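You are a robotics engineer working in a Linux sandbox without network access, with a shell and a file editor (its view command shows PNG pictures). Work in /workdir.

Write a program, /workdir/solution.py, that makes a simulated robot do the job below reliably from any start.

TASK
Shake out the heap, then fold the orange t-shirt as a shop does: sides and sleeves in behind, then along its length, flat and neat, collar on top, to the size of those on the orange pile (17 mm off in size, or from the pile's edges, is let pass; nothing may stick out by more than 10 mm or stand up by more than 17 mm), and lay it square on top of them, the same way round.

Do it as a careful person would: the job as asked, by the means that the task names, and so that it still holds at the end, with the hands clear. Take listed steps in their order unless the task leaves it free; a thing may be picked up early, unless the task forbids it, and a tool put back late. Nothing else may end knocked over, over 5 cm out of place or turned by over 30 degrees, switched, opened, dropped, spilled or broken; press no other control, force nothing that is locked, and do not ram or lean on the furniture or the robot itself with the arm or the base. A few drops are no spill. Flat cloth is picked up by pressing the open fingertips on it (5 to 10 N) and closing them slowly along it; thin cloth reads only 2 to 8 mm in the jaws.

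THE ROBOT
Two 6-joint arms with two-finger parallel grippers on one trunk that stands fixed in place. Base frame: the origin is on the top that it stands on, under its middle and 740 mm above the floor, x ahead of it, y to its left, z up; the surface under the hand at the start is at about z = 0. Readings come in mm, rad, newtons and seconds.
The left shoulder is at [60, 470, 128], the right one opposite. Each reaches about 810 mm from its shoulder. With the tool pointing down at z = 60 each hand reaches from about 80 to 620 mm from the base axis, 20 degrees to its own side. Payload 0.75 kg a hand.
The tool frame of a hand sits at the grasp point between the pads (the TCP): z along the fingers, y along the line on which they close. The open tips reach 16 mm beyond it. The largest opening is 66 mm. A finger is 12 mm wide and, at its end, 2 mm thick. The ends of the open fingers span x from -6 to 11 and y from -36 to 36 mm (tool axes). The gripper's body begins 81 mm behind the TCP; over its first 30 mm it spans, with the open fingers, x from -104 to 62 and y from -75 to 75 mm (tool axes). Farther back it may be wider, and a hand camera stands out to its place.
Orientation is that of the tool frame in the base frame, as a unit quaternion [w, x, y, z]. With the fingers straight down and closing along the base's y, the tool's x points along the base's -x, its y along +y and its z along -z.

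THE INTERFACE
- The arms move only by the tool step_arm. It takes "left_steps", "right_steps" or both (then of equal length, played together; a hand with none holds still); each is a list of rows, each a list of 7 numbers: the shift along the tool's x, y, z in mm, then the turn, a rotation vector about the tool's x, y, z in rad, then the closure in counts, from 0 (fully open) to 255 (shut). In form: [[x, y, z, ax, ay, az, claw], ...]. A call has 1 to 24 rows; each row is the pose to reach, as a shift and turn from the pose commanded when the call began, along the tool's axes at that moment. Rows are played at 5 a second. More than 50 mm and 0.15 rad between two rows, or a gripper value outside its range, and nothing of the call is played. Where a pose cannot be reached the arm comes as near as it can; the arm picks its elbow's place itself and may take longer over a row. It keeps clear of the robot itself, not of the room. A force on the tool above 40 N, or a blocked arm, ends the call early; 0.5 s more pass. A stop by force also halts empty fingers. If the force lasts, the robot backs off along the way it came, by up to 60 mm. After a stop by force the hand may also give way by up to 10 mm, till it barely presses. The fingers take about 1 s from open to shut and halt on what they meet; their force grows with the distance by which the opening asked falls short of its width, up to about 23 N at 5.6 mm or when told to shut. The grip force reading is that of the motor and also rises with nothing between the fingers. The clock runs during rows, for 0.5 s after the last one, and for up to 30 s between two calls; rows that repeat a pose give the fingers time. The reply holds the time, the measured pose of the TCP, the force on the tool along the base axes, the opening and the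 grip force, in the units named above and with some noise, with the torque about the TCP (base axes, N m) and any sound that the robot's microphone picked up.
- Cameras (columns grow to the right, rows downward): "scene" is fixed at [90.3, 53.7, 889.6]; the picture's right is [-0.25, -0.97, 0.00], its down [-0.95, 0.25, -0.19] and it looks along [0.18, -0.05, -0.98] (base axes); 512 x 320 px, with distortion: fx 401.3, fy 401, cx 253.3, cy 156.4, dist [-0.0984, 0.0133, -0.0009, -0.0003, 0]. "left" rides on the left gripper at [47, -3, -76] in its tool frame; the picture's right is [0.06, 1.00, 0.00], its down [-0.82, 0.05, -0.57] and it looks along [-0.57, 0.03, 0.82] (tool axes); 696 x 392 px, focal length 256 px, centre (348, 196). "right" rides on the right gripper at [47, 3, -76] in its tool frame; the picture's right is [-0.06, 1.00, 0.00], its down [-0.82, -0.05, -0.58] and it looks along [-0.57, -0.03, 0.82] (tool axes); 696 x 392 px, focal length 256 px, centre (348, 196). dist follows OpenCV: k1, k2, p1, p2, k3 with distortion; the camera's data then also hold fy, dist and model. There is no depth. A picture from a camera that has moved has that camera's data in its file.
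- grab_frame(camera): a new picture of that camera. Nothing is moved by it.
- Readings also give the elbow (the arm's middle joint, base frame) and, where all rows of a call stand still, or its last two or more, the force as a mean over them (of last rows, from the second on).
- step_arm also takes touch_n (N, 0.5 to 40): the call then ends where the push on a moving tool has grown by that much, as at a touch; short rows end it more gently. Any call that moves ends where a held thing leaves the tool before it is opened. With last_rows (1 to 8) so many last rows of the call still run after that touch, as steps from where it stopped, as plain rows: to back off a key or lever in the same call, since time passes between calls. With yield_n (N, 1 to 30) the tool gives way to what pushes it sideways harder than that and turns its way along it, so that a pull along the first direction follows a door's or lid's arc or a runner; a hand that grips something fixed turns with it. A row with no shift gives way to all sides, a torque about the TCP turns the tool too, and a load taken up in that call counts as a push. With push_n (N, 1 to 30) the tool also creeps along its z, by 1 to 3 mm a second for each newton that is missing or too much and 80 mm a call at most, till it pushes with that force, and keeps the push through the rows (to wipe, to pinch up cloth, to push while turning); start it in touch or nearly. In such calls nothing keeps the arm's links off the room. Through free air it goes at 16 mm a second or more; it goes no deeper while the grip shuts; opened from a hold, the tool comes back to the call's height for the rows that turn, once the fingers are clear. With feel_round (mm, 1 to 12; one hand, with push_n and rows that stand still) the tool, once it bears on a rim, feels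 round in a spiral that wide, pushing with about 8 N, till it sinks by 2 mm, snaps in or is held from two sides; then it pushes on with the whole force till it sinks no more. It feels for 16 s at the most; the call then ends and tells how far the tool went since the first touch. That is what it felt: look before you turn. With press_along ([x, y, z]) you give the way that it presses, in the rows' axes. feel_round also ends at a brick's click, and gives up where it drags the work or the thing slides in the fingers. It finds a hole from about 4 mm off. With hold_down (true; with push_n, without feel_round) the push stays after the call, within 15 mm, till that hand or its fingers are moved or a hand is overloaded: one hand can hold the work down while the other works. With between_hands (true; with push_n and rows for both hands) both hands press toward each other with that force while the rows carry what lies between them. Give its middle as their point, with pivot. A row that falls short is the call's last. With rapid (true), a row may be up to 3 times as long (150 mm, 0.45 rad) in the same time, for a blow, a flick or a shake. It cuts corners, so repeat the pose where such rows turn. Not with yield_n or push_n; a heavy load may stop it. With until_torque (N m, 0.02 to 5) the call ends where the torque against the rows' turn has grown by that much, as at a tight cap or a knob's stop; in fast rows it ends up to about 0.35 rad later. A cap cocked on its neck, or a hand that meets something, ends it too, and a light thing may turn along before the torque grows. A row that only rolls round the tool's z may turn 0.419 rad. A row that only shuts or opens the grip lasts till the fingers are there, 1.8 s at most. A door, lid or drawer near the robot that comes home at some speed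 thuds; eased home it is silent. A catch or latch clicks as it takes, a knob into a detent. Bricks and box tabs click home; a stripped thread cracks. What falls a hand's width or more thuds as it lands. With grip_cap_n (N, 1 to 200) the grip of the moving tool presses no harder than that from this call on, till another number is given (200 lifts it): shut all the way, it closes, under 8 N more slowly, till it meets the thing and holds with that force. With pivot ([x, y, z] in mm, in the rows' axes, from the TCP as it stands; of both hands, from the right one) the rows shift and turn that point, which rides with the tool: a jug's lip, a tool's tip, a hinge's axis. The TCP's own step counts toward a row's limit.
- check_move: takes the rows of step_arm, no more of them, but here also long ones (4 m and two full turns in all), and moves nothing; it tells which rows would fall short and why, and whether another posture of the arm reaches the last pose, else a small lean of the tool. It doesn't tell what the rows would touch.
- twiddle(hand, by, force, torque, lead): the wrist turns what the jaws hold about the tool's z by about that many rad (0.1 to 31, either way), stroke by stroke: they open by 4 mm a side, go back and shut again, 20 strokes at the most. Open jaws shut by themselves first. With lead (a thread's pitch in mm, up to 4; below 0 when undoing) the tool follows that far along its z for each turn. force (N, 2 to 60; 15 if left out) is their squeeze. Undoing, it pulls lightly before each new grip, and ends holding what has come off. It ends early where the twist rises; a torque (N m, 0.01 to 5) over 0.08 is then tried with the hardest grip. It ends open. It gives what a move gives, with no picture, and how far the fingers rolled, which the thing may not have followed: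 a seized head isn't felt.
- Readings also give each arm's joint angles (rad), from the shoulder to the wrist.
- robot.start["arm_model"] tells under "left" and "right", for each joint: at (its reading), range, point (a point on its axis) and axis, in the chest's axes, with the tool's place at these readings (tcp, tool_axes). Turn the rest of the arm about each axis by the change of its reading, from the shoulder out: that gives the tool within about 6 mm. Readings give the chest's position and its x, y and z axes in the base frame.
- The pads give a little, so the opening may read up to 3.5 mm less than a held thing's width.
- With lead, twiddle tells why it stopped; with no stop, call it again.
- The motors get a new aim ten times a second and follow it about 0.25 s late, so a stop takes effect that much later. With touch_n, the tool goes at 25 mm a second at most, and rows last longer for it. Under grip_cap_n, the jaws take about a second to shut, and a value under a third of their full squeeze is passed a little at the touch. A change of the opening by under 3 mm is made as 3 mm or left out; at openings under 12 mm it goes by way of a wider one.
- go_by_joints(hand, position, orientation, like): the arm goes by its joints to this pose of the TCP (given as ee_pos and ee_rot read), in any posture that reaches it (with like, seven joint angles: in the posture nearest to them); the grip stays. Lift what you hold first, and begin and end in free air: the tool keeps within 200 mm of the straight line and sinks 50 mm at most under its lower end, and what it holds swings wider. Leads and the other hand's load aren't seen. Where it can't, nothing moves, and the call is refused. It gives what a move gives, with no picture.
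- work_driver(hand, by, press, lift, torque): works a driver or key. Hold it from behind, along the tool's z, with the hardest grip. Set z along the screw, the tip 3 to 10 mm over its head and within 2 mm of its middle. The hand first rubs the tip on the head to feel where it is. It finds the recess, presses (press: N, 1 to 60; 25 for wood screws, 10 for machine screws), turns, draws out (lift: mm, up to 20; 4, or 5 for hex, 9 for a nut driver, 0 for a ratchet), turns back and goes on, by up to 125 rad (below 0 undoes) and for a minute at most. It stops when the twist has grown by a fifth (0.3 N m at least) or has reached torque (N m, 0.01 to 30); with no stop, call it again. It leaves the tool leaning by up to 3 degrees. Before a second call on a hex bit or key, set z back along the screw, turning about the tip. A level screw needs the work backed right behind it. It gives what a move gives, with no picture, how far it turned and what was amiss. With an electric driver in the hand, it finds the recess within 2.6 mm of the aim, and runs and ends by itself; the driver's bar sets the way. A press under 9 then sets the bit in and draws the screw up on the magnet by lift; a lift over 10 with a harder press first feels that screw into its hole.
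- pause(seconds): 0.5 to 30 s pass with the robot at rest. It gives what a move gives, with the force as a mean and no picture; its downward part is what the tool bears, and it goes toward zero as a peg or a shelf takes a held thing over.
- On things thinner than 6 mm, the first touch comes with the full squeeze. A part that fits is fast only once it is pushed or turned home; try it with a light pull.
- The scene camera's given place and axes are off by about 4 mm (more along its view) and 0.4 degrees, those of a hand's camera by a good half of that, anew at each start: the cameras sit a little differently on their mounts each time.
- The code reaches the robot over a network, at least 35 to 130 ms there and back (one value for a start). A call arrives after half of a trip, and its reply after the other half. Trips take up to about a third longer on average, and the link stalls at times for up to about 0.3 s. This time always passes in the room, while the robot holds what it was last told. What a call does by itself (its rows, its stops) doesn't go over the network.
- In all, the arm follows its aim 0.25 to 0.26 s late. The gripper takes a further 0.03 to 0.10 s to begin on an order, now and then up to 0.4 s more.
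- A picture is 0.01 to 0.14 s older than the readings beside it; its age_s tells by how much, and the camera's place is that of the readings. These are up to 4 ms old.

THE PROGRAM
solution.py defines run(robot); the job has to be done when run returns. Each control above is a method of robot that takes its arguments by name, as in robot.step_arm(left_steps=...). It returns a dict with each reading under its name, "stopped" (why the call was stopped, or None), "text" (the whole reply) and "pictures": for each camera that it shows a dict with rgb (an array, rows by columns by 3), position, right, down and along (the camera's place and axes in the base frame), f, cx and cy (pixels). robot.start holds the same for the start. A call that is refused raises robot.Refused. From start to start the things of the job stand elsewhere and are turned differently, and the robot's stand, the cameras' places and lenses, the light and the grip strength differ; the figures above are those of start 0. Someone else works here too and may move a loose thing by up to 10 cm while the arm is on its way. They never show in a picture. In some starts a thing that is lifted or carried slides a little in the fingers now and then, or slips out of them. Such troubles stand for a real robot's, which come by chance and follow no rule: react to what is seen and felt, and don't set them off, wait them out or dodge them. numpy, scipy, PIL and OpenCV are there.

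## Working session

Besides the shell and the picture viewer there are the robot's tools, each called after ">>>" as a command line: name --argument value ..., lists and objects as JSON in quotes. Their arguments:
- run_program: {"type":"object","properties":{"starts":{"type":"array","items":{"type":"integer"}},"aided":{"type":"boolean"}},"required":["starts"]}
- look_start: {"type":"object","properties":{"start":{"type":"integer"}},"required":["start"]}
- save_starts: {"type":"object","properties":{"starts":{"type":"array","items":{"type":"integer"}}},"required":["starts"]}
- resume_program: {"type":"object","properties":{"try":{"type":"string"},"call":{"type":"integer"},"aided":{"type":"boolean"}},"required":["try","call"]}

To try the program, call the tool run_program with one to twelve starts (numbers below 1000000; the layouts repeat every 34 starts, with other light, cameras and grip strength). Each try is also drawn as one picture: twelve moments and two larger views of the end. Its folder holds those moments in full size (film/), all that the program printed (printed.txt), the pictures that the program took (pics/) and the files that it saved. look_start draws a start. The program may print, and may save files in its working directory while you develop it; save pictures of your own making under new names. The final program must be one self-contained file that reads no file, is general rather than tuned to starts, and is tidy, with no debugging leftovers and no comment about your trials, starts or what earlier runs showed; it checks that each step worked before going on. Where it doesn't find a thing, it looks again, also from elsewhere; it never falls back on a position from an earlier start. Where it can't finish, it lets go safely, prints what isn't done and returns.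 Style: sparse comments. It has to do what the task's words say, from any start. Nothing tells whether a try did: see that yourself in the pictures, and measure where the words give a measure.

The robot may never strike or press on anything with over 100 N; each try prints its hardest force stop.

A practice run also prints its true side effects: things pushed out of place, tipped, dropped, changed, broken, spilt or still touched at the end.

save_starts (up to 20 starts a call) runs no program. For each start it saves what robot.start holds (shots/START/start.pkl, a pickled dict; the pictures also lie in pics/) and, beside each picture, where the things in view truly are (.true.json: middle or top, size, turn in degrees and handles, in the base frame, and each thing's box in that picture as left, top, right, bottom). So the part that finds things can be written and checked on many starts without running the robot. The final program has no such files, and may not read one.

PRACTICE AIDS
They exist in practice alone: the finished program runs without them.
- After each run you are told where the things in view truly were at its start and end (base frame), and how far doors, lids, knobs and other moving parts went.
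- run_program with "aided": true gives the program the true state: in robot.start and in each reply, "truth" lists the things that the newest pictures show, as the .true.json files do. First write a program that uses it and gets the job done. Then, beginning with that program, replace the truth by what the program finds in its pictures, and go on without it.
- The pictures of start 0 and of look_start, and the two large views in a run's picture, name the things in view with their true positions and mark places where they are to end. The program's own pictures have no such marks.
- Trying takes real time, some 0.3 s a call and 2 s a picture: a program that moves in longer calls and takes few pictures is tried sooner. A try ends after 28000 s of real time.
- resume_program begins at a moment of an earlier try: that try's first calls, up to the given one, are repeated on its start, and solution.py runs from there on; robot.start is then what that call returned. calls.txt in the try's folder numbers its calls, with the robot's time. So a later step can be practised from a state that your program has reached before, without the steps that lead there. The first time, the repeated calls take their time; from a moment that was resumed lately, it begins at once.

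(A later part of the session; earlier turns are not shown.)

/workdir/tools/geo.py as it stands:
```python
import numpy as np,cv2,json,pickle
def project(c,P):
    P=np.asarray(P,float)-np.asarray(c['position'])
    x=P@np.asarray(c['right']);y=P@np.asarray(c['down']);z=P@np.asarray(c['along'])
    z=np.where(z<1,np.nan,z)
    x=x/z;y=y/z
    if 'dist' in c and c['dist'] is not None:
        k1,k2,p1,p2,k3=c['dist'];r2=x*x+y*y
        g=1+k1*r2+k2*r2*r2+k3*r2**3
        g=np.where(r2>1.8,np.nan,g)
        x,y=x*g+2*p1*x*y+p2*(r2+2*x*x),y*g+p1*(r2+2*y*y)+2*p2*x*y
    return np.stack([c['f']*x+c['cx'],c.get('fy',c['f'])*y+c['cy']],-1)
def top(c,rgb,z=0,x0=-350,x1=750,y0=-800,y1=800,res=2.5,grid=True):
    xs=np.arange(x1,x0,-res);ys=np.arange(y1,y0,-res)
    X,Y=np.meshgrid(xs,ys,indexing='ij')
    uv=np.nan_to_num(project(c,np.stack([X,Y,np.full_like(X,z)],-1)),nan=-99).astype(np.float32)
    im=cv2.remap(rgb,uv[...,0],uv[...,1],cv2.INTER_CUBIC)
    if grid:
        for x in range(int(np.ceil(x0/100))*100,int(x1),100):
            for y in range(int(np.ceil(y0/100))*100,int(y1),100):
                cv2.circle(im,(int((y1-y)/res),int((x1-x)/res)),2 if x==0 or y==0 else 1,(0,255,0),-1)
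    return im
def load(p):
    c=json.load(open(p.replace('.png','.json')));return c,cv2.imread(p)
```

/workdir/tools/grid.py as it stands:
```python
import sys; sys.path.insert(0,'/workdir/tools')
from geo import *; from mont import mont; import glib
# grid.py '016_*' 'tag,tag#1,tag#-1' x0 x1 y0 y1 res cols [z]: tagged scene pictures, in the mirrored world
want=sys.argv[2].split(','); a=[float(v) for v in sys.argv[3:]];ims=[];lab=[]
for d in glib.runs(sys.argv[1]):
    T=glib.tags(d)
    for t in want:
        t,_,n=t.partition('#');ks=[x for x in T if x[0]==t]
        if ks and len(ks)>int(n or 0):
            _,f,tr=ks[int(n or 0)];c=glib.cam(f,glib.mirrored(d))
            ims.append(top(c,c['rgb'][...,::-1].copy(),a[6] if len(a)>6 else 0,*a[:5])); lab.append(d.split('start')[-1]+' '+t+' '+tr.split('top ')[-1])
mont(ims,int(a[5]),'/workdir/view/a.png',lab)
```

View /workdir/view/a.png

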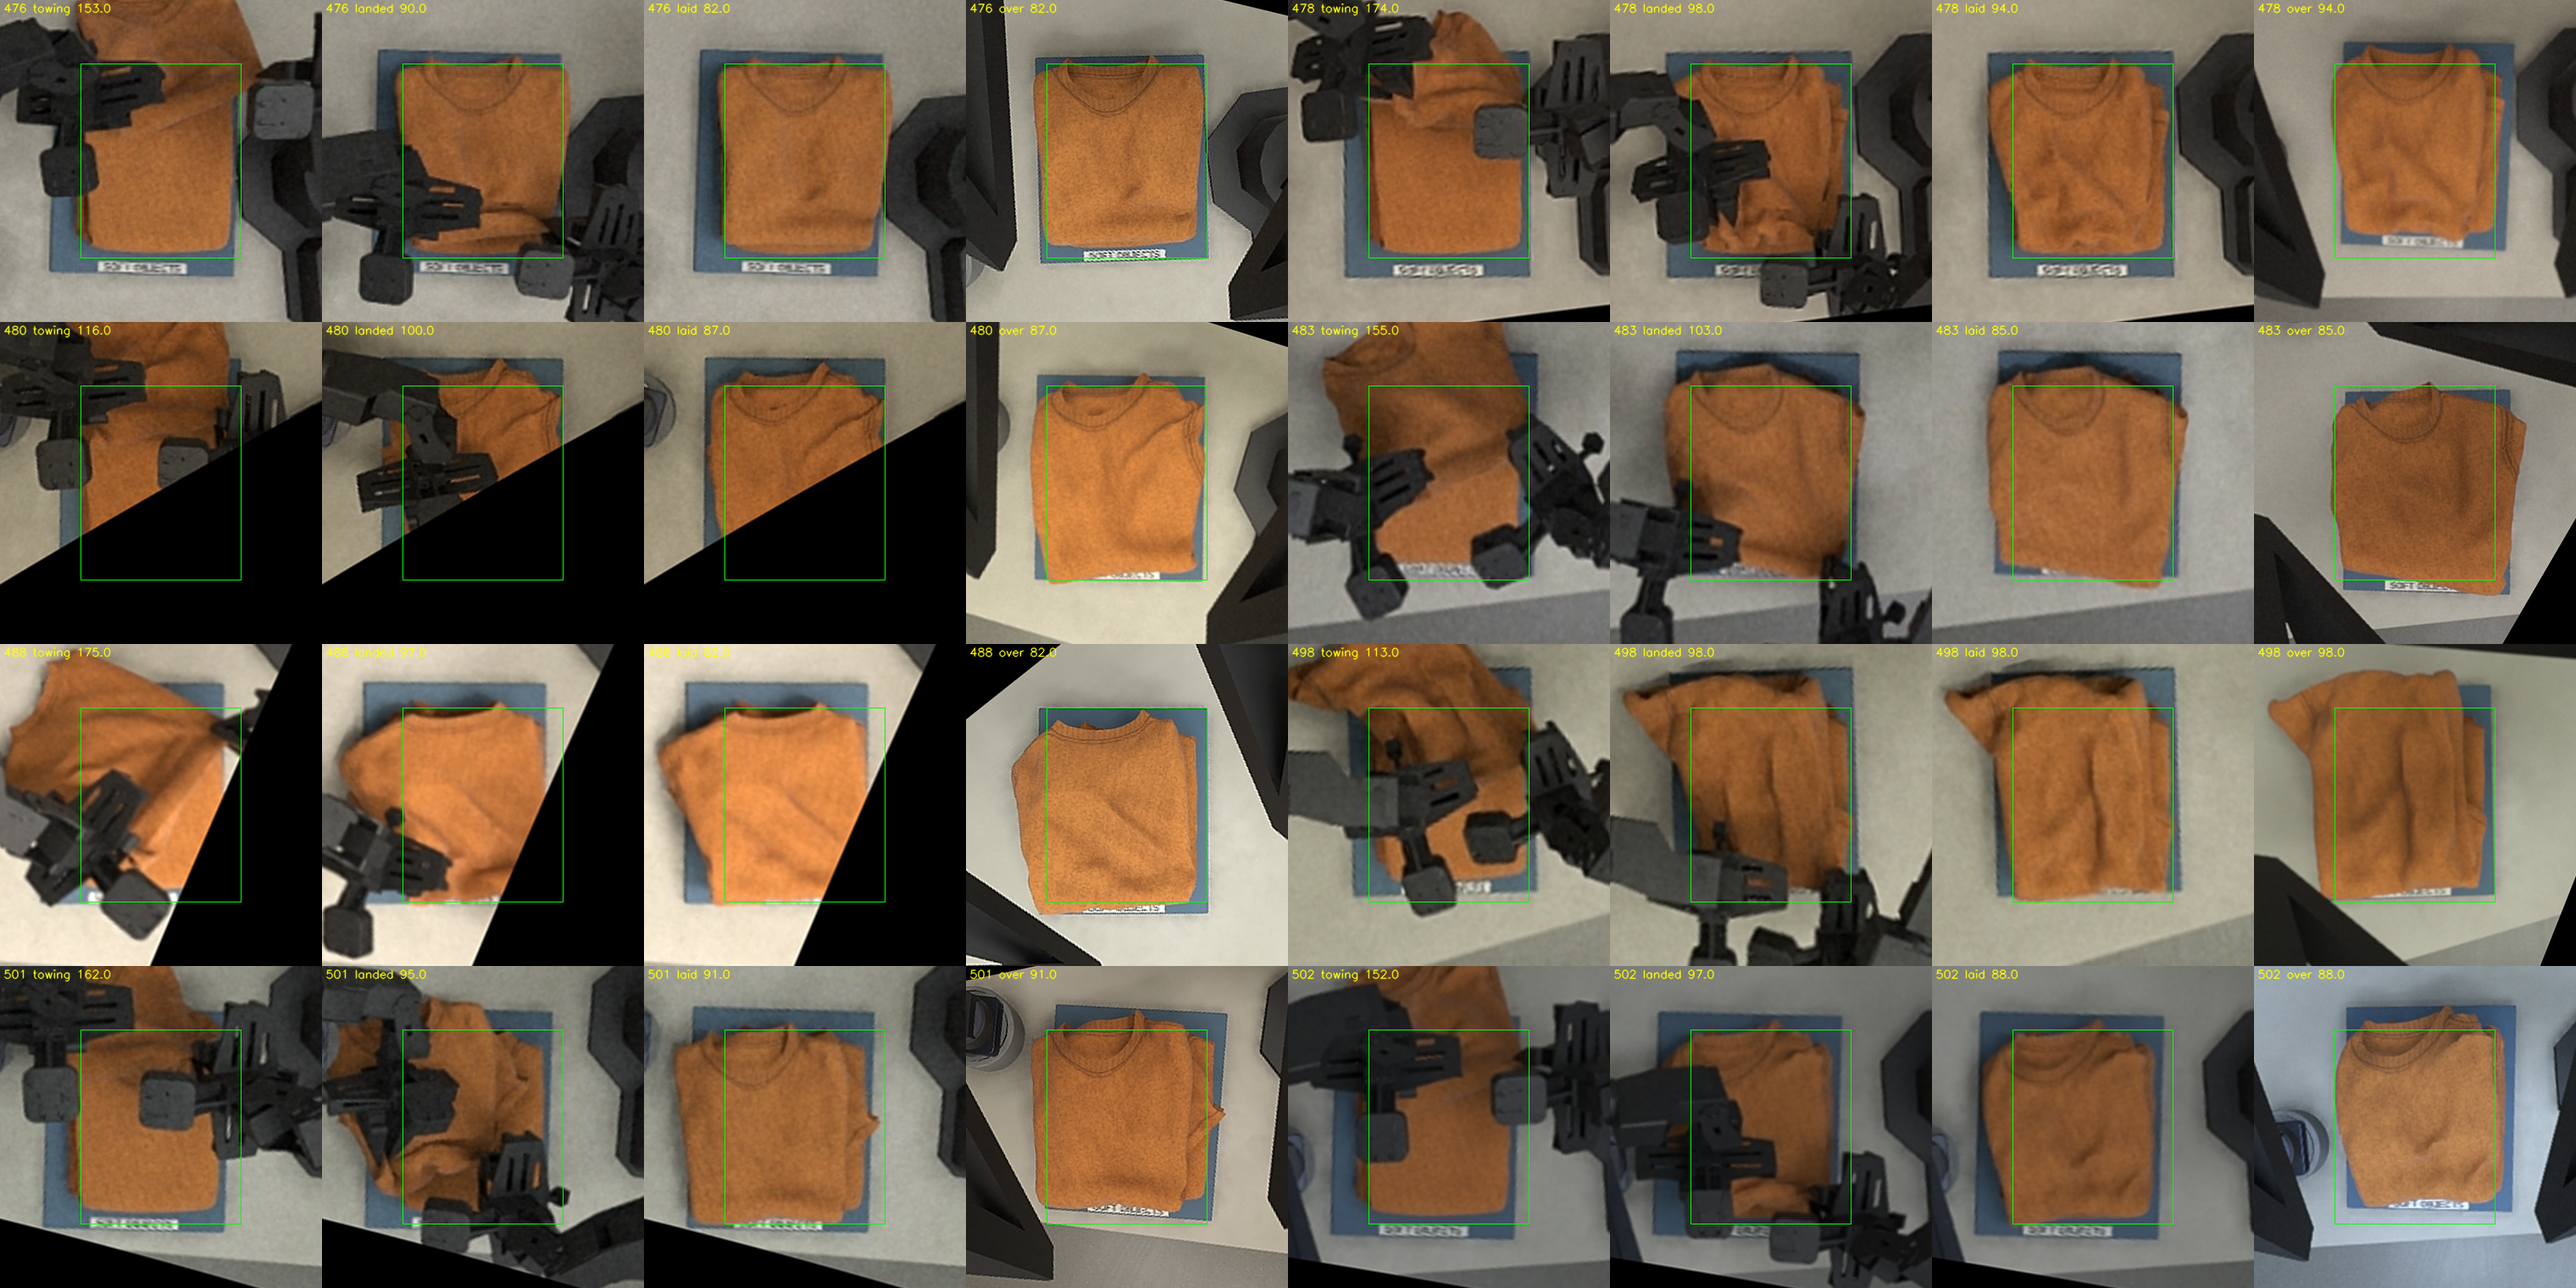

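```bash
cd /workdir && ls runs | sed 's/_start.*//' | sort | uniq -c | tail -12; python3 tools/grid.py '026_*' 'heap,dropped,lay#0' -60 640 -460 300 1.9 6 2>&1 | tail -3
```

```text
      1 009
     12 011
     12 012
     12 013
      1 014
     12 016
      1 017
      1 018
     12 020
     12 022
     12 024
     12 026
```

View /workdir/view/a.png

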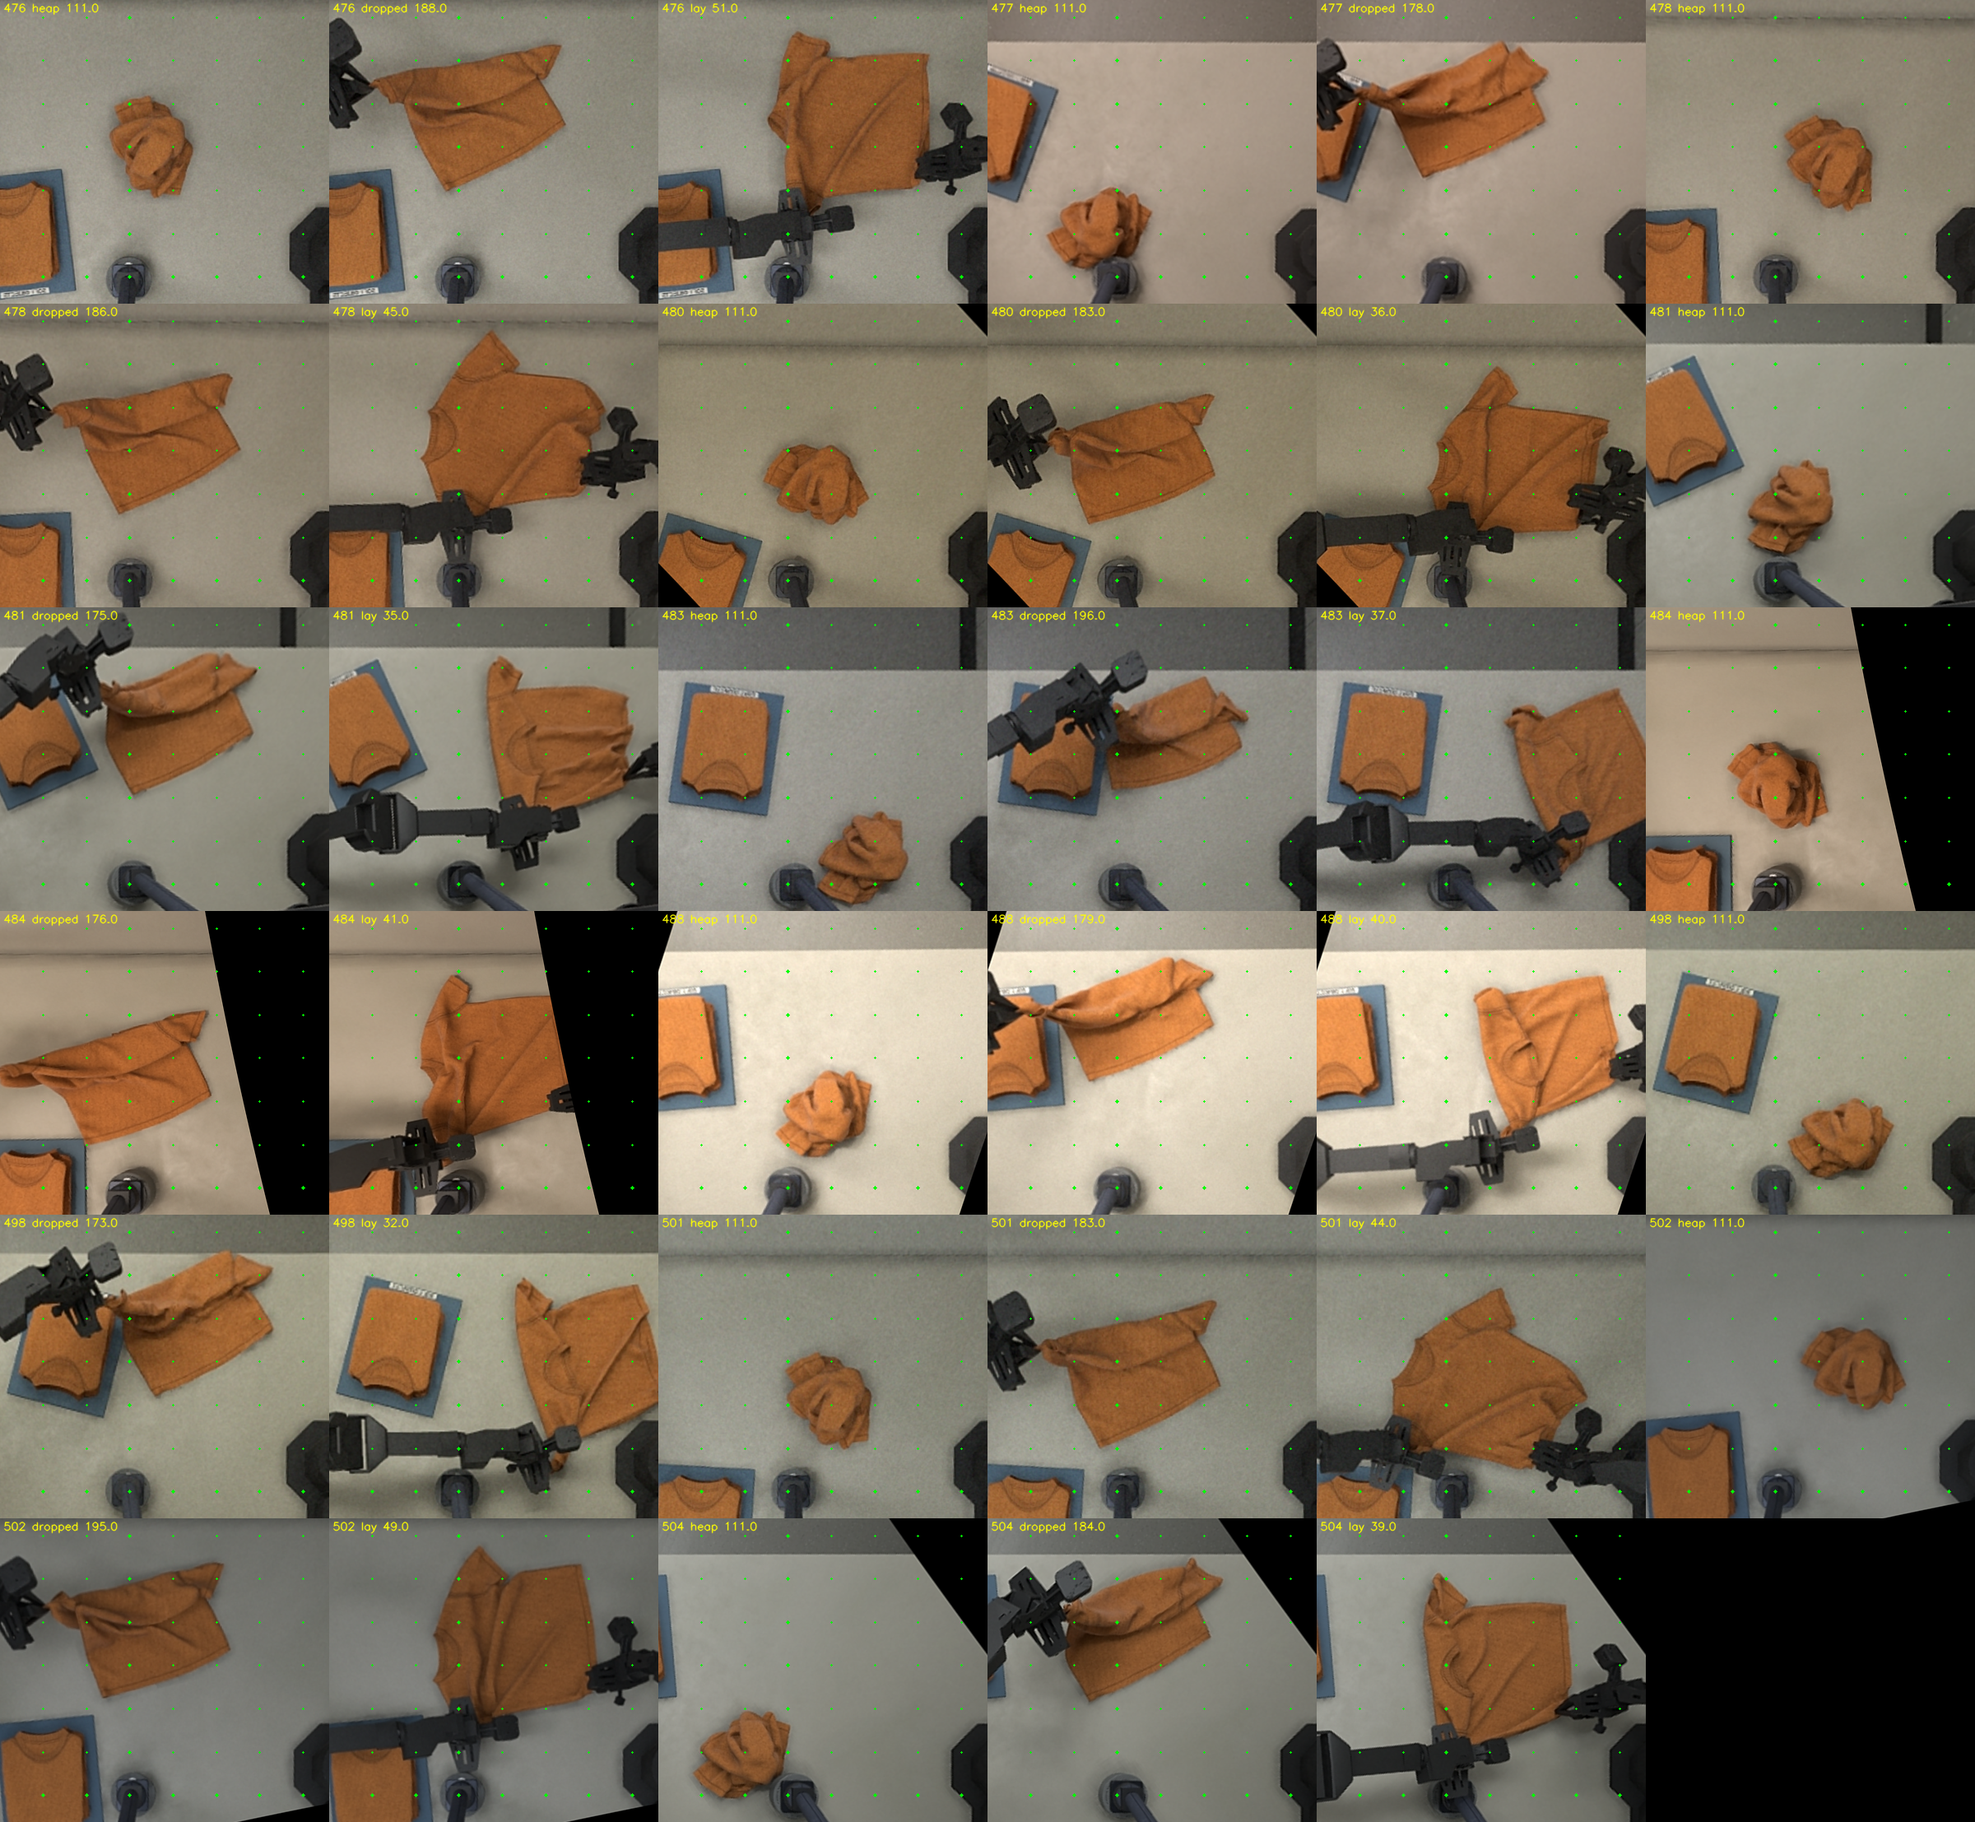

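```bash
cd /workdir && python3 tools/grid.py '026_*476,026_*478,026_*480,026_*481,026_*483,026_*488,026_*501,026_*502' 'flat#0,flat#1,flat#2,flat#3,flat#4' 60 620 -480 180 1.7 6 2>&1 | tail -3; grep -h "LAY\|^line\|apart\|^fit\|neckline" runs/026_start480/log.txt runs/026_start502/log.txt | cut -c1-150
```

```text
VAR {'width': 56, 'inset': 17, 'open': 28, 'free': 36, 'cuff': 38, 'sleeve': (26, 12), 'roll': 26, 'arc': 1.5, 'high': 88, 'climb': 1.0, 'askew': 60, 
fit 0.61 [ 222. -403.] -0.1
neckline 0.0444
line [[63.0, 90.0], [414.0, 91.0], [432.0, 53.0]] length 351
LAY S0 far 240 [196, 215, 219, 299, 288, 177] fit 0.68
LAY F4 far 220 [218, 223, 226, 234, 235, 185] fit 0.67
LAY F2 far 220 [225, 228, 230, 227, 226, 211] fit 0.65
LAY S0 far 240 [215, 223, 229, 291, 302, 0] fit 0.73
apart 348
fit 0.77 [ 238. -356.] 0.08
neckline 0.0
line [[0.0, 93.0], [390.0, 78.0], [397.0, 36.0]] length 390
LAY S0 far 240 [232, 230, 227, 306, 302, 222] fit 0.88
apart 379
fit 0.89 [ 270. -359.] 0.18
neckline 0.0073
line [[4.0, 95.0], [410.0, 90.0], [429.0, 53.0]] length 406
LAY S0 far 240 [211, 214, 212, 238, 253, 230] fit 0.81
apart 394
fit 0.82 [ 256. -348.] 0.22
neckline 0.0
VAR {'width': 56, 'inset': 17, 'open': 28, 'free': 36, 'cuff': 25, 'sleeve': (26, 12), 'roll': 26, 'arc': 1.5, 'high': 130, 'climb': 1.0, 'askew': 60,
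fit 0.6 [ 402. -380.] 0.19
neckline 0.0437
line [[73.0, 90.0], [416.0, 87.0], [435.0, 50.0]] length 343
LAY F4 far 260 [243, 243, 238, 228, 226, 213] fit 0.68
LAY F3 far 260 [229, 231, 226, 219, 216, 209] fit 0.68
LAY S0 far 280 [242, 243, 237, 280, 292, 235] fit 0.82
apart 346
fit 0.83 [ 337. -361.] 0.27
neckline 0.0
line [[1.0, 93.0], [411.0, 63.0], [424.0, 22.0]] length 411
LAY S0 far 280 [230, 226, 217, 264, 279, 215] fit 0.87
apart 403
fit 0.86 [ 336. -370.] 0.36
neckline 0.0
line [[2.0, 93.0], [409.0, 80.0], [431.0, 45.0]] length 408
LAY S0 far 280 [235, 227, 219, 235, 248, 224] fit 0.86
apart 401
fit 0.83 [ 338. -356.] 0.42
neckline 0.0
```

View /workdir/view/a.png

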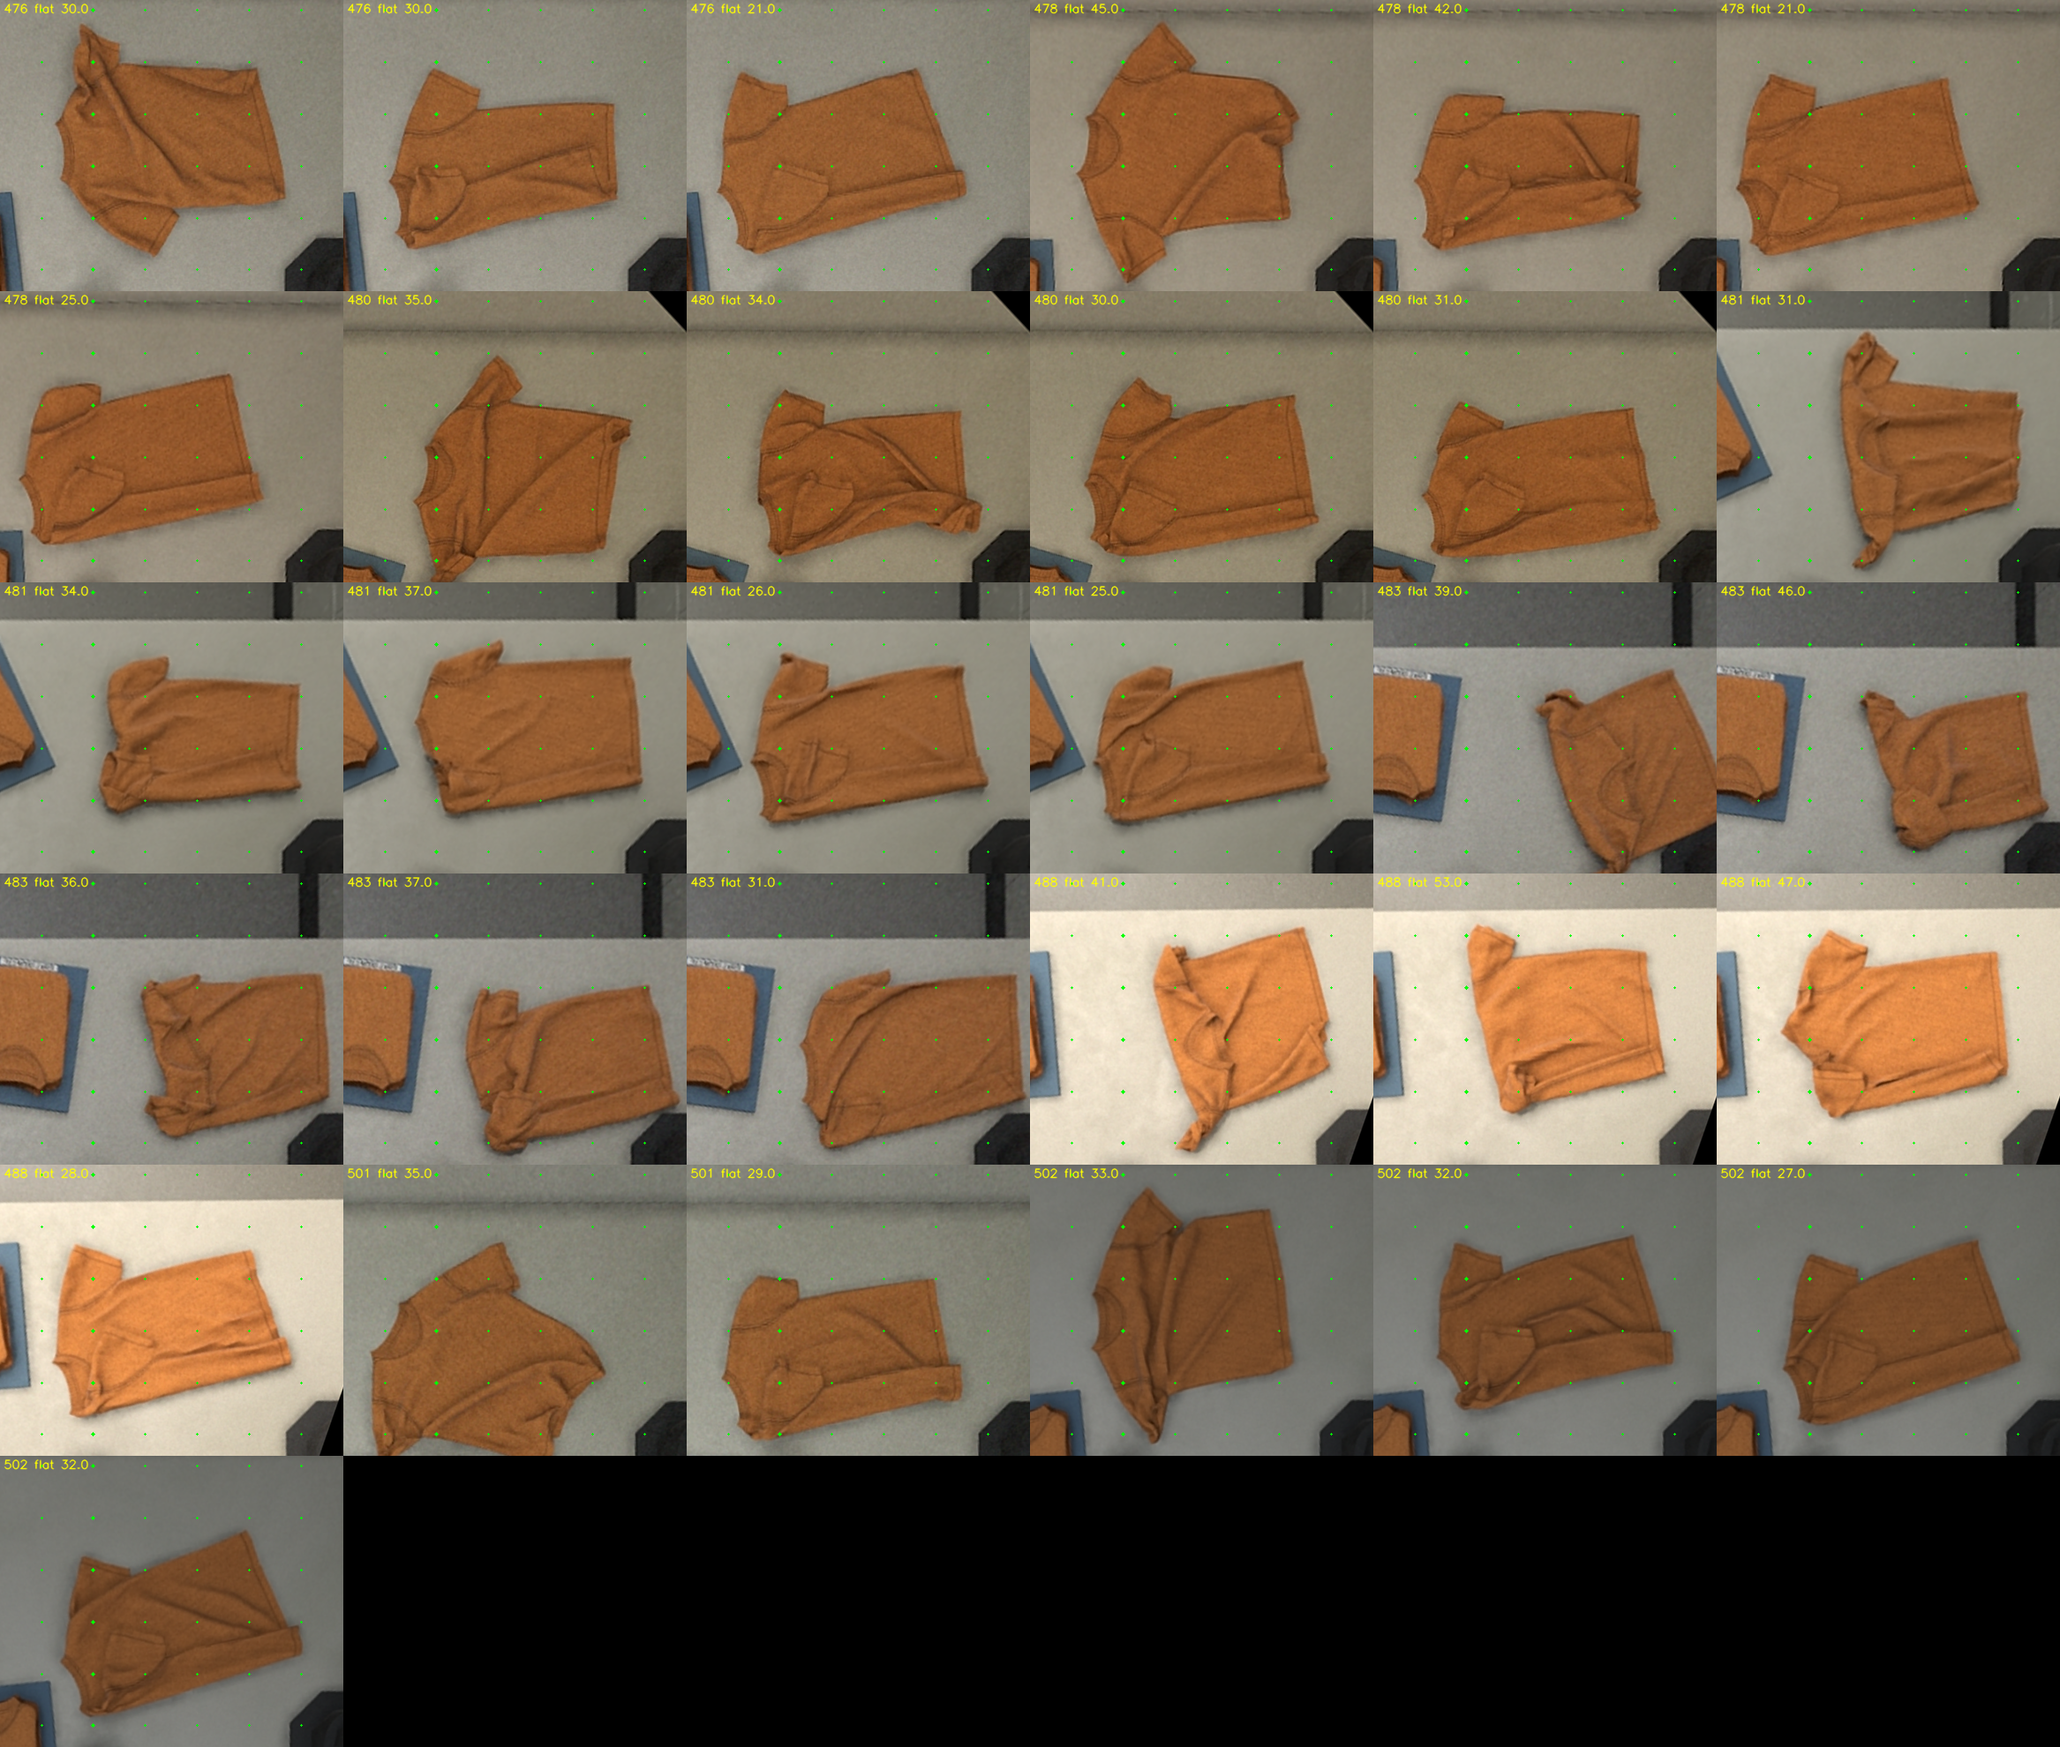

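```bash
cd /workdir && cat g/z_debug.py; cat g/d_plan.py; sed -n 60,130p runs/026_start502/log.txt | cut -c1-220
```

```text
import json
import time

T0 = time.time()
VAR = {"width": 56, "inset": 17, "open": 28, "free": 36, "cuff": 10, "sleeve": (26, 12), "roll": 26, "arc": 1.5, "high": 130, "climb": 1.0, "askew": 60, "rounds": 2,
       "angle": math.pi / 2, "corner": 24, "bite": 56, "lag": 1, "styles": ["S0", "F3", "F2"], "seam": 42, "loft": 0.8, "flip": 0.7, "apart": 4, "tuck": 0.6, "taut": 2, "land": 19}
VARIANTS = []
JOB = []


def log(*a):
    with open("log.txt", "a") as f:
        print(*a, file=f)


def tag(name):
    log("==", name, JOB[1])


def snap(job, name, *cams):
    job.picture("scene")
    tag(name)
    for cam in cams:
        job.picture(cam)


def begin(robot, job):
    JOB[:] = job, 0
    picture = job.picture

    def counted(camera):
        JOB[1] += camera == "scene"
        return picture(camera)
    job.picture = counted
    if VARIANTS:
        seed = int(np.asarray(robot.start["pictures"]["scene"]["position"]).dot([7, 13, 29]))
        VAR.update(VARIANTS[IDS.get(seed, seed) % len(VARIANTS)])
    globals()["AXLE"] = float(np.interp(VAR["high"], (85, 130, 170, 215), (125, 95, 70, 30)))
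    log("VAR", VAR)


def trace(arms, rows, options):
    n = arms.now
    s = f"[t={n['time']:.1f} r={time.time()-T0:.0f}] {len(rows)}r {[k for k in options] or ''}"
    for h in rows[0]:
        w = rows[-1][h].tip
        s += f" | {h[0]} {np.round(w).astype(int).tolist()} e{np.round(arms.tip(h)-w).astype(int).tolist()} op {arms.opening(h)} F{np.round(arms.force(h)).astype(int).tolist()}"
    log(s.replace(", ", ","))
    at = [{h: r.get(h, arms.cmd[h]) for h in HANDS} for r in rows]
    P = {h: (np.array([r[h].tip for r in at]), np.array([r[h].R for r in at])) for h in HANDS}
    m = {h: arms.room.margin(h, *P[h]) for h in rows[0]}
    m["gap"] = gap(*P.values())
    for k, v in m.items():
        if v.min() < 2:
            log("    TIGHT", k, round(v.min()), "row", v.argmin(), [at[v.argmin()][h].tip.round().tolist() for h in HANDS if k in (h, "gap")])
    for line in n["text"].split("\n"):
        if line and not line.startswith(("left_", "right_", "time", "chest", "left joints", "right joints")):
            log("    !", line)
    for t in n.get("truth") or []:
        if t["name"] == "orange t-shirt":
            log("    truth", str((np.array(t["own_corners"] + [t["neck"]]) * arms.flip).astype(int).tolist()).replace(" ", ""), "open", t["lies_open"], "top", t["top_z"])
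    rec = {k: v for k, v in n.items() if k not in ("pictures", "text")}
    rec["cmd"] = {h: [arms.cmd[h].tip.tolist(), arms.cmd[h].R.tolist(), arms.cmd[h].grip] for h in HANDS}
    with open("data.jsonl", "a") as f:
        f.write(json.dumps(rec, default=lambda o: np.asarray(o).tolist()) + "\n")


IDS = {}


def wrist_and_elbow(h, tip, R):
    """Where wrist and elbow are for a pose, and its margin to the arm's limits, roughly in mm."""
    w = tip - 216 * R[..., 2] - SHOULDER[h]
    d, r = norm(w), norm(w[..., :2])
    c = d.clip(50, 605)
    up = np.arctan2(w[..., 2], r) + np.arccos((306**2 + c * c - 300**2) / (2 * 306 * c))
    out, z = w * (1, 1, 0) / (r[..., None] + 1e-9), vec(0, 0, 1)
    elbow = 306 * (np.cos(up)[..., None] * out + np.sin(up)[..., None] * z)
    fore = (w * (c / d)[..., None] - elbow) / 300
    side = np.cross(z, out)
    along, across, over = ((a[..., None] * R).sum(-2) for a in (fore, side, np.cross(fore, side)))
    q2, q4 = math.pi / 2 - up - 0.196, np.arctan2(across[..., 2], -over[..., 2])
    q5, q6 = np.arccos(along[..., 2].clip(-1, 1)), np.arctan2(-along[..., 1], -along[..., 0])
    slack = np.min([602 - d, d - 196, r - 45, 300 * (1.21 - q2), 200 * (2.16 - q5), 200 * (q5 - 0.25),
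                    200 * (2.6 - abs(q4)), 200 * (2.9 - abs(q6))], 0)
    return w + SHOULDER[h], elbow + SHOULDER[h], slack


def body(tip, R):
    return tip[..., None, :] + BALLS @ np.swapaxes(R, -1, -2)


def gap(a, b):
    """The room between two grippers, each given as (tips, axes)."""
    return (norm(body(*a)[..., None, :] - body(*b)[..., None, :, :]) - RADII[:, None] - RADII).min((-1, -2))


def short_of(margin, wanted=20):
    return (wanted - margin).clip(0) + 3 * (-margin).clip(0)


def leanings(tip, R, step=0.4, most=1.2, dislike=25):
    """Ways to be at a place, as (tips, axes, costs): R itself and R leant to any side."""
    w = patch(vec(0, 0), most, step).reshape(-1, 2)
    w = np.pad(w[norm(w) < most + 0.05], ((0, 0), (0, 1)))
    return np.broadcast_to(tip, w.shape), Rotation.from_rotvec(w).as_matrix() @ R, dislike * norm(w)


def within_reach(h, P):
    if wrist_and_elbow(h, P.tip, P.R)[2] > 3:
        return P
    tips, R, cost = leanings(P.tip, P.R, 0.05)
    return Pose(P.tip, R[np.argmin(cost + 5 * short_of(wrist_and_elbow(h, tips, R)[2], 4))], P.grip)


class Site:
    """A place to grip, by a point of the cloth's edge and the way inward from it.

    With `facing` (+1 or -1) the outer finger goes under the edge; without, both fingers pinch `depth` inside it."""

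    def __init__(self, edge, inward, facing=0, pitch=0.0, depth=15, width=44, lean=0.15, z=0.0, skew=0.24, scoop=0.0):
        self.edge, self.inward, self.facing, self.z = np.array(edge, float), inward, facing, z
        self.pitch, self.depth, self.width, self.lean, self.skew, self.scoop = pitch, depth, width, lean, skew, scoop

    def ways(self, skews=5, pitches=17):
        skew, pitch = (a.ravel() for a in np.meshgrid(np.linspace(-self.skew, self.skew, skews), np.linspace(-0.8, 0.8, pitches)))
        yaw, cost = angle_of(self.inward) + skew, 7 * abs(skew) / self.skew + 12 * abs(pitch - self.pitch)
        if not self.facing:
            return np.tile(xyz(self.edge + self.depth * self.inward, self.z), (len(yaw), 1)), tool(yaw, pitch), cost
        R = edge_tool(yaw, self.facing, self.lean, pitch)
        return xyz(self.edge - 9 * self.inward, self.z) + self.facing * self.width / 2 * R[..., 1], R, cost


class Room:
    """What the hands and the shirt have to keep clear of."""

    def __init__(self):
        self.limit, self.wall, self.pile, self.top = 480.0, True, None, PILE_TOP

    def free(self, P, foot=100):
        """How far table points lie from the table's ends and from the robot's feet."""
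        back = np.maximum(P[..., 0] + 40, 25 - self.off_board(P))
        return np.min([self.limit - P[..., 0], back, norm(P) - 48, *(norm(P - s[:2]) - foot for s in SHOULDER.values())], 0)

    def off_board(self, P):
        return -depth_in(P, self.pile.origin, self.pile.yaw, BOARD)

    def surface(self, P):
        """The height at which cloth lies that hangs down from the pile."""
        return PILE_TOP * np.clip(1 + depth_in(P, self.pile.origin, self.pile.yaw, FOLDED + 30) / 80, 0, 1)

    def margin(self, h, tip, R):
        wrist, elbow, slack = wrist_and_elbow(h, tip, R)
        arm = wrist[..., None, :] + (elbow - wrist)[..., None, :] * vec(0.2, 0.33, 0.6)[:, None]
        C = np.concatenate([body(tip, R), arm], -2)
        flat, z = C[..., :2], C[..., 2]
        up = unit(MAST_TOP)
        far = [z + 12, norm(C - (C @ up)[..., None] * up) - 22, np.hypot((norm(flat) - 45).clip(0), (z - 50).clip(0)),
               *(np.hypot((norm(flat - s[:2]) - 68).clip(0), (z - 190).clip(0)) for s in SHOULDER.values())]
        if self.wall:
            far.append(self.limit - 5 - C[..., 0])
        if self.pile:
            beside = -depth_in(flat, self.pile.origin, self.pile.yaw, FOLDED)
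            far.append(np.hypot(beside.clip(0), (z - self.top).clip(0)) + 6)
        foot = np.maximum(np.minimum(norm(tip[..., :2] - SHOULDER[h][:2]) - 112, norm(tip[..., :2]) - 55), tip[..., 2] - 90)
        before_mast = np.maximum(wrist[..., 0] + 20, SIDE[h] * tip[..., 1])
        return np.min([slack, foot, before_mast, (np.min(far, 0) - np.append(RADII, (70, 70, 36))).min(-1)], 0)

    def strain(self, ways, F=None, via=((0, 0, 40),)):
        """How badly each choice among the hands' ways suits, come to by `via`; F holds the frames they are given in."""
        costs = []
        for h, way in ways.items():
            tips, R, cost = F.ways(way) if F else way
            costs.append(cost + short_of(np.min([self.margin(h, tips + by, R) for by in ((0, 0, 0), *via)], 0)))
        if len(ways) == 1:
            return costs[0][..., None]
        a, b = ways.values()
        return costs[0][..., :, None] + costs[1][..., None, :] + short_of(gap((a[0][:, None], a[1][:, None]), b[:2]), 14)

    def best(self, ways, **options):
        strain = self.strain(ways, **options)
        picks = np.unravel_index(strain.argmin(), strain.shape)
        log("    strain", round(strain.min()))  # DEBUG
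        return {h: Pose(w[0][k], w[1][k]) for (h, w), k in zip(ways.items(), picks)}

    def aim(self, h, tip, R, grip=SHUT):
        """The pose with the fingertips at `tip`, leaning from R no more than reach and room demand."""
        tips, R, cost = leanings(tip, R, 0.1)
        return Pose(tip, R[np.argmin(cost + short_of(self.margin(h, tips, R)))], grip)

    def clear(self, h, P):
        """The pose, shifted and leant as little as keeps the arm clear."""
        by = np.array(list(itertools.product(range(-120, 121, 40), range(-120, 121, 40), (0, 60))))
        tips, R, cost = leanings(P.tip, P.R, 0.2, 0.8)
        cost = cost + 0.2 * norm(by)[:, None] + short_of(self.margin(h, tips + by[:, None], np.broadcast_to(R, (len(by), *R.shape))))
        i, j = np.unravel_index(cost.argmin(), cost.shape)
        return Pose(P.tip + by[i], R[j], P.grip)

    def apart(self, leg):
        """The leg, with the two grippers leant away from each other if they would meet."""
        if not all(h in leg for h in HANDS) or gap(*((leg[h].tip, leg[h].R) for h in HANDS)) > 5:
            return leg
        poses = self.best({h: leanings(leg[h].tip, leg[h].R, 0.15, 0.6) for h in HANDS}, via=())
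        return {**leg, **{h: P.but(grip=leg[h].grip) for h, P in poses.items()}}

    def place(self, cost, centre, yaw):
        """The frame round the preferred one that has the least cost."""
        best = vec(0, 0, 0)
        for span, n in (((200, 200, 0.6), (9, 9, 7)), ((36, 36, 0.14), (5, 5, 5))):
            x = best + np.stack(np.meshgrid(*map(np.linspace, np.negative(span), span, n)), -1).reshape(-1, 3)
            total = cost(Frame(centre + x[:, :2], yaw + x[:, 2])) + 0.08 * norm(x[:, :2]) + 30 * abs(x[:, 2])
            best = x[total.argmin()]
        log("    place", np.round(centre + best[:2]), round(yaw + best[2], 2), "cost", round(total.min()))  # DEBUG
        return Frame(centre + best[:2], yaw + best[2])
    truth [[331,-221,2],[232,70,10],[367,157,187],[518,-192,8],[417,33,2]] open 0.5 top 195.0
[t=50.5 r=421] 2r  | r [238,51,40] e[1,-2,-22] op 2.4 F[-2,-4,-4]
    ! stops so far: 1, the hardest at 47 N
    truth [[331,-221,2],[231,64,23],[367,157,187],[518,-192,8],[417,33,2]] open 0.5 top 195.0
GRIP right op 2.4 in 14 side 0
[t=53.7 r=472] 12r  | l [425,-1,260] e[0,4,7] op 3.6 F[-8,9,-7] | r [332,-278,220] e[-5,2,1] op 2.4 F[-6,0,-3]
    ! stops so far: 1, the hardest at 47 N
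    truth [[413,-302,2],[316,-285,219],[417,4,290],[532,-182,8],[375,-19,59]] open 0.26 top 298.0
[t=55.9 r=510] 7r  | l [386,-16,419] e[4,-2,-15] op 3.6 F[2,-3,-1] | r [416,-315,505] e[-1,-2,1] op 2.4 F[-9,3,-10]
    ! stops so far: 1, the hardest at 47 N
    truth [[389,-362,238],[408,-321,505],[383,-6,428],[416,-201,32],[368,-22,202]] open 0.14 top 513.0
[t=59.7 r=564] 10r ['rapid'] | l [386,-16,419] e[-7,10,9] op 3.6 F[-7,6,-8] | r [416,-315,505] e[-6,-2,2] op 2.4 F[-10,3,-11]
    ! stops so far: 1, the hardest at 47 N
    truth [[411,-398,244],[403,-321,506],[372,6,453],[436,-153,43],[335,-16,228]] open 0.18 top 514.0
[t=65.2 r=635] 24r  | l [249,-6,146] e[3,1,-8] op 3.6 F[3,-10,2] | r [402,-271,149] e[3,1,-7] op 2.4 F[8,2,0]
    ! stops so far: 1, the hardest at 47 N
    truth [[568,-291,2],[392,-278,143],[242,-16,156],[593,-36,1],[346,23,2]] open 0.58 top 164.0
[t=67.0 r=663] 6r  | l [129,-7,14] e[6,0,8] op 3.6 F[1,-1,2] | r [250,-286,14] e[1,5,2] op 2.4 F[5,1,-1]
    ! stops so far: 1, the hardest at 47 N
    truth [[530,-270,2],[238,-291,17],[125,-21,40],[555,-32,1],[316,56,2]] open 0.8 top 49.0
== lay 6
collar shows [572. -45.] [0, 1, 1, 1, 1, 1, 1, 1, 1, 1, 1, 1, 1, 1, 1, 1, 1, 1, 1, 1, 1, 1, 1, 1, 0, -1]
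[t=68.8 r=685] 5r  | l [111,22,24] e[4,2,-10] op 25.6 F[1,-10,-2] | r [253,-317,26] e[2,4,-1] op 26.0 F[6,2,-3]
    ! stops so far: 1, the hardest at 47 N
    truth [[529,-270,2],[231,-306,3],[98,-53,4],[554,-32,1],[315,57,2]] open 0.82 top 34.0
[t=70.1 r=695] 3r  | l [111,22,114] e[1,3,-13] op 25.6 F[1,-1,-4] | r [253,-317,116] e[-1,1,-5] op 26.0 F[0,1,-4]
    ! stops so far: 1, the hardest at 47 N
    truth [[529,-270,2],[231,-306,3],[98,-53,4],[554,-32,1],[315,57,2]] open 0.82 top 33.0
[t=74.6 r=700] 18r  | l [300,530,250] e[1,1,-5] op 66.0 F[6,2,3] | r [300,-530,250] e[0,3,-5] op 66.0 F[1,0,-4]
    ! stops so far: 1, the hardest at 47 N
    truth [[529,-270,2],[231,-306,3],[98,-53,4],[554,-32,1],[315,57,2]] open 0.82 top 33.0
== flat 7
fit 0.6 [ 402. -380.] 0.19
neckline 0.0437
line [[73.0, 90.0], [416.0, 87.0], [435.0, 50.0]] length 343
    strain 0
[t=79.8 r=708] 19r  | l [416,52,24] e[3,-1,9] op 50.4 F[1,-1,3] | r [471,-275,24] e[3,3,6] op 50.4 F[2,1,3]
    ! stops so far: 1, the hardest at 47 N
    truth [[529,-270,2],[231,-306,3],[98,-53,4],[554,-32,1],[315,57,2]] open 0.82 top 33.0
    align right [-5.  7.] rim -1.5
    align left [ 1. 19.] rim -0.7
[t=84.4 r=744] 17r ['push_n'] | l [408,51,13] e[0,-9,-15] op 2.8 F[-2,-1,6] | r [466,-275,13] e[3,5,-10] op 3.2 F[-3,-1,8]
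    ! stops so far: 1, the hardest at 47 N
    truth [[504,-286,9],[249,-318,2],[108,-38,6],[546,-8,1],[335,62,2]] open 0.82 top 32.0
[t=85.4 r=757] 2r  | l [409,49,40] e[-5,2,-19] op 2.8 F[0,-1,-4] | r [465,-273,40] e[-4,0,-15] op 3.2 F[0,0,-5]
    ! stops so far: 1, the hardest at 47 N
    truth [[492,-291,2],[249,-318,2],[108,-38,6],[541,4,1],[330,69,12]] open 0.82 top 39.0
GRIP right op 3.2 in 16 side -1
GRIP left op 2.8 in 21 side -5
    stretch 329 0.6
[t=86.7 r=781] 1r  | l [407,58,40] e[-4,0,-14] op 2.8 F[8,-9,-1] | r [467,-283,40] e[-2,4,-11] op 3.2 F[4,2,-4]
    ! stops so far: 1, the hardest at 47 N
    truth [[491,-296,3],[248,-318,3],[109,-38,6],[539,9,1],[330,75,15]] open 0.83 top 44.0
    stretch 343 5.8
[t=89.2 r=830] 9r  | l [272,2,395] e[4,1,-7] op 2.8 F[-2,2,-5] | r [350,-331,340] e[5,1,-8] op 3.2 F[0,1,-5]
    ! stops so far: 1, the hardest at 47 N
    truth [[368,-343,296],[314,-303,93],[238,2,85],[317,-13,274],[267,43,328]] open 0.22 top 414.0
[t=91.0 r=854] 5r ['rapid'] | l [272,2,395] e[-2,4,3] op 2.8 F[-4,9,-9] | r [350,-331,340] e[4,0,3] op 3.2 F[-6,-2,-8]
    ! stops so far: 1, the hardest at 47 N
    truth [[368,-344,307],[331,-300,101],[253,-4,92],[311,-7,283],[259,45,337]] open 0.2 top 423.0
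[t=94.4 r=913] 14r ['rapid'] | l [177,-16,26] e[1,2,3] op 2.8 F[0,8,0] | r [256,-353,26] e[4,4,1] op 3.2 F[6,3,-2]
    ! stops so far: 1, the hardest at 47 N
    truth [[290,-366,6],[483,-297,2],[336,-15,3],[305,-14,10],[215,35,18]] open 0.63 top 43.0
[t=95.5 r=931] 2r  | l [161,-21,6] e[2,3,5] op 2.8 F[0,7,2] | r [237,-360,8] e[4,4,4] op 3.2 F[-2,-2,0]
    ! stops so far: 1, the hardest at 47 N
    truth [[276,-374,4],[466,-301,2],[323,-19,3],[292,-18,9],[200,28,7]] open 0.63 top 29.0
== layF4 8
LAY F4 far 260 [243, 243, 238, 228, 226, 213] fit 0.68
[t=98.7 r=977] 10r  | l [311,11,390] e[-3,7,7] op 2.8 F[-5,7,-8] | r [389,-322,335] e[-2,1,2] op 3.2 F[-8,-2,-7]
    ! stops so far: 1, the hardest at 47 N
    truth [[403,-332,300],[389,-282,94],[305,11,93],[358,17,287],[298,57,337]] open 0.21 top 426.0
```

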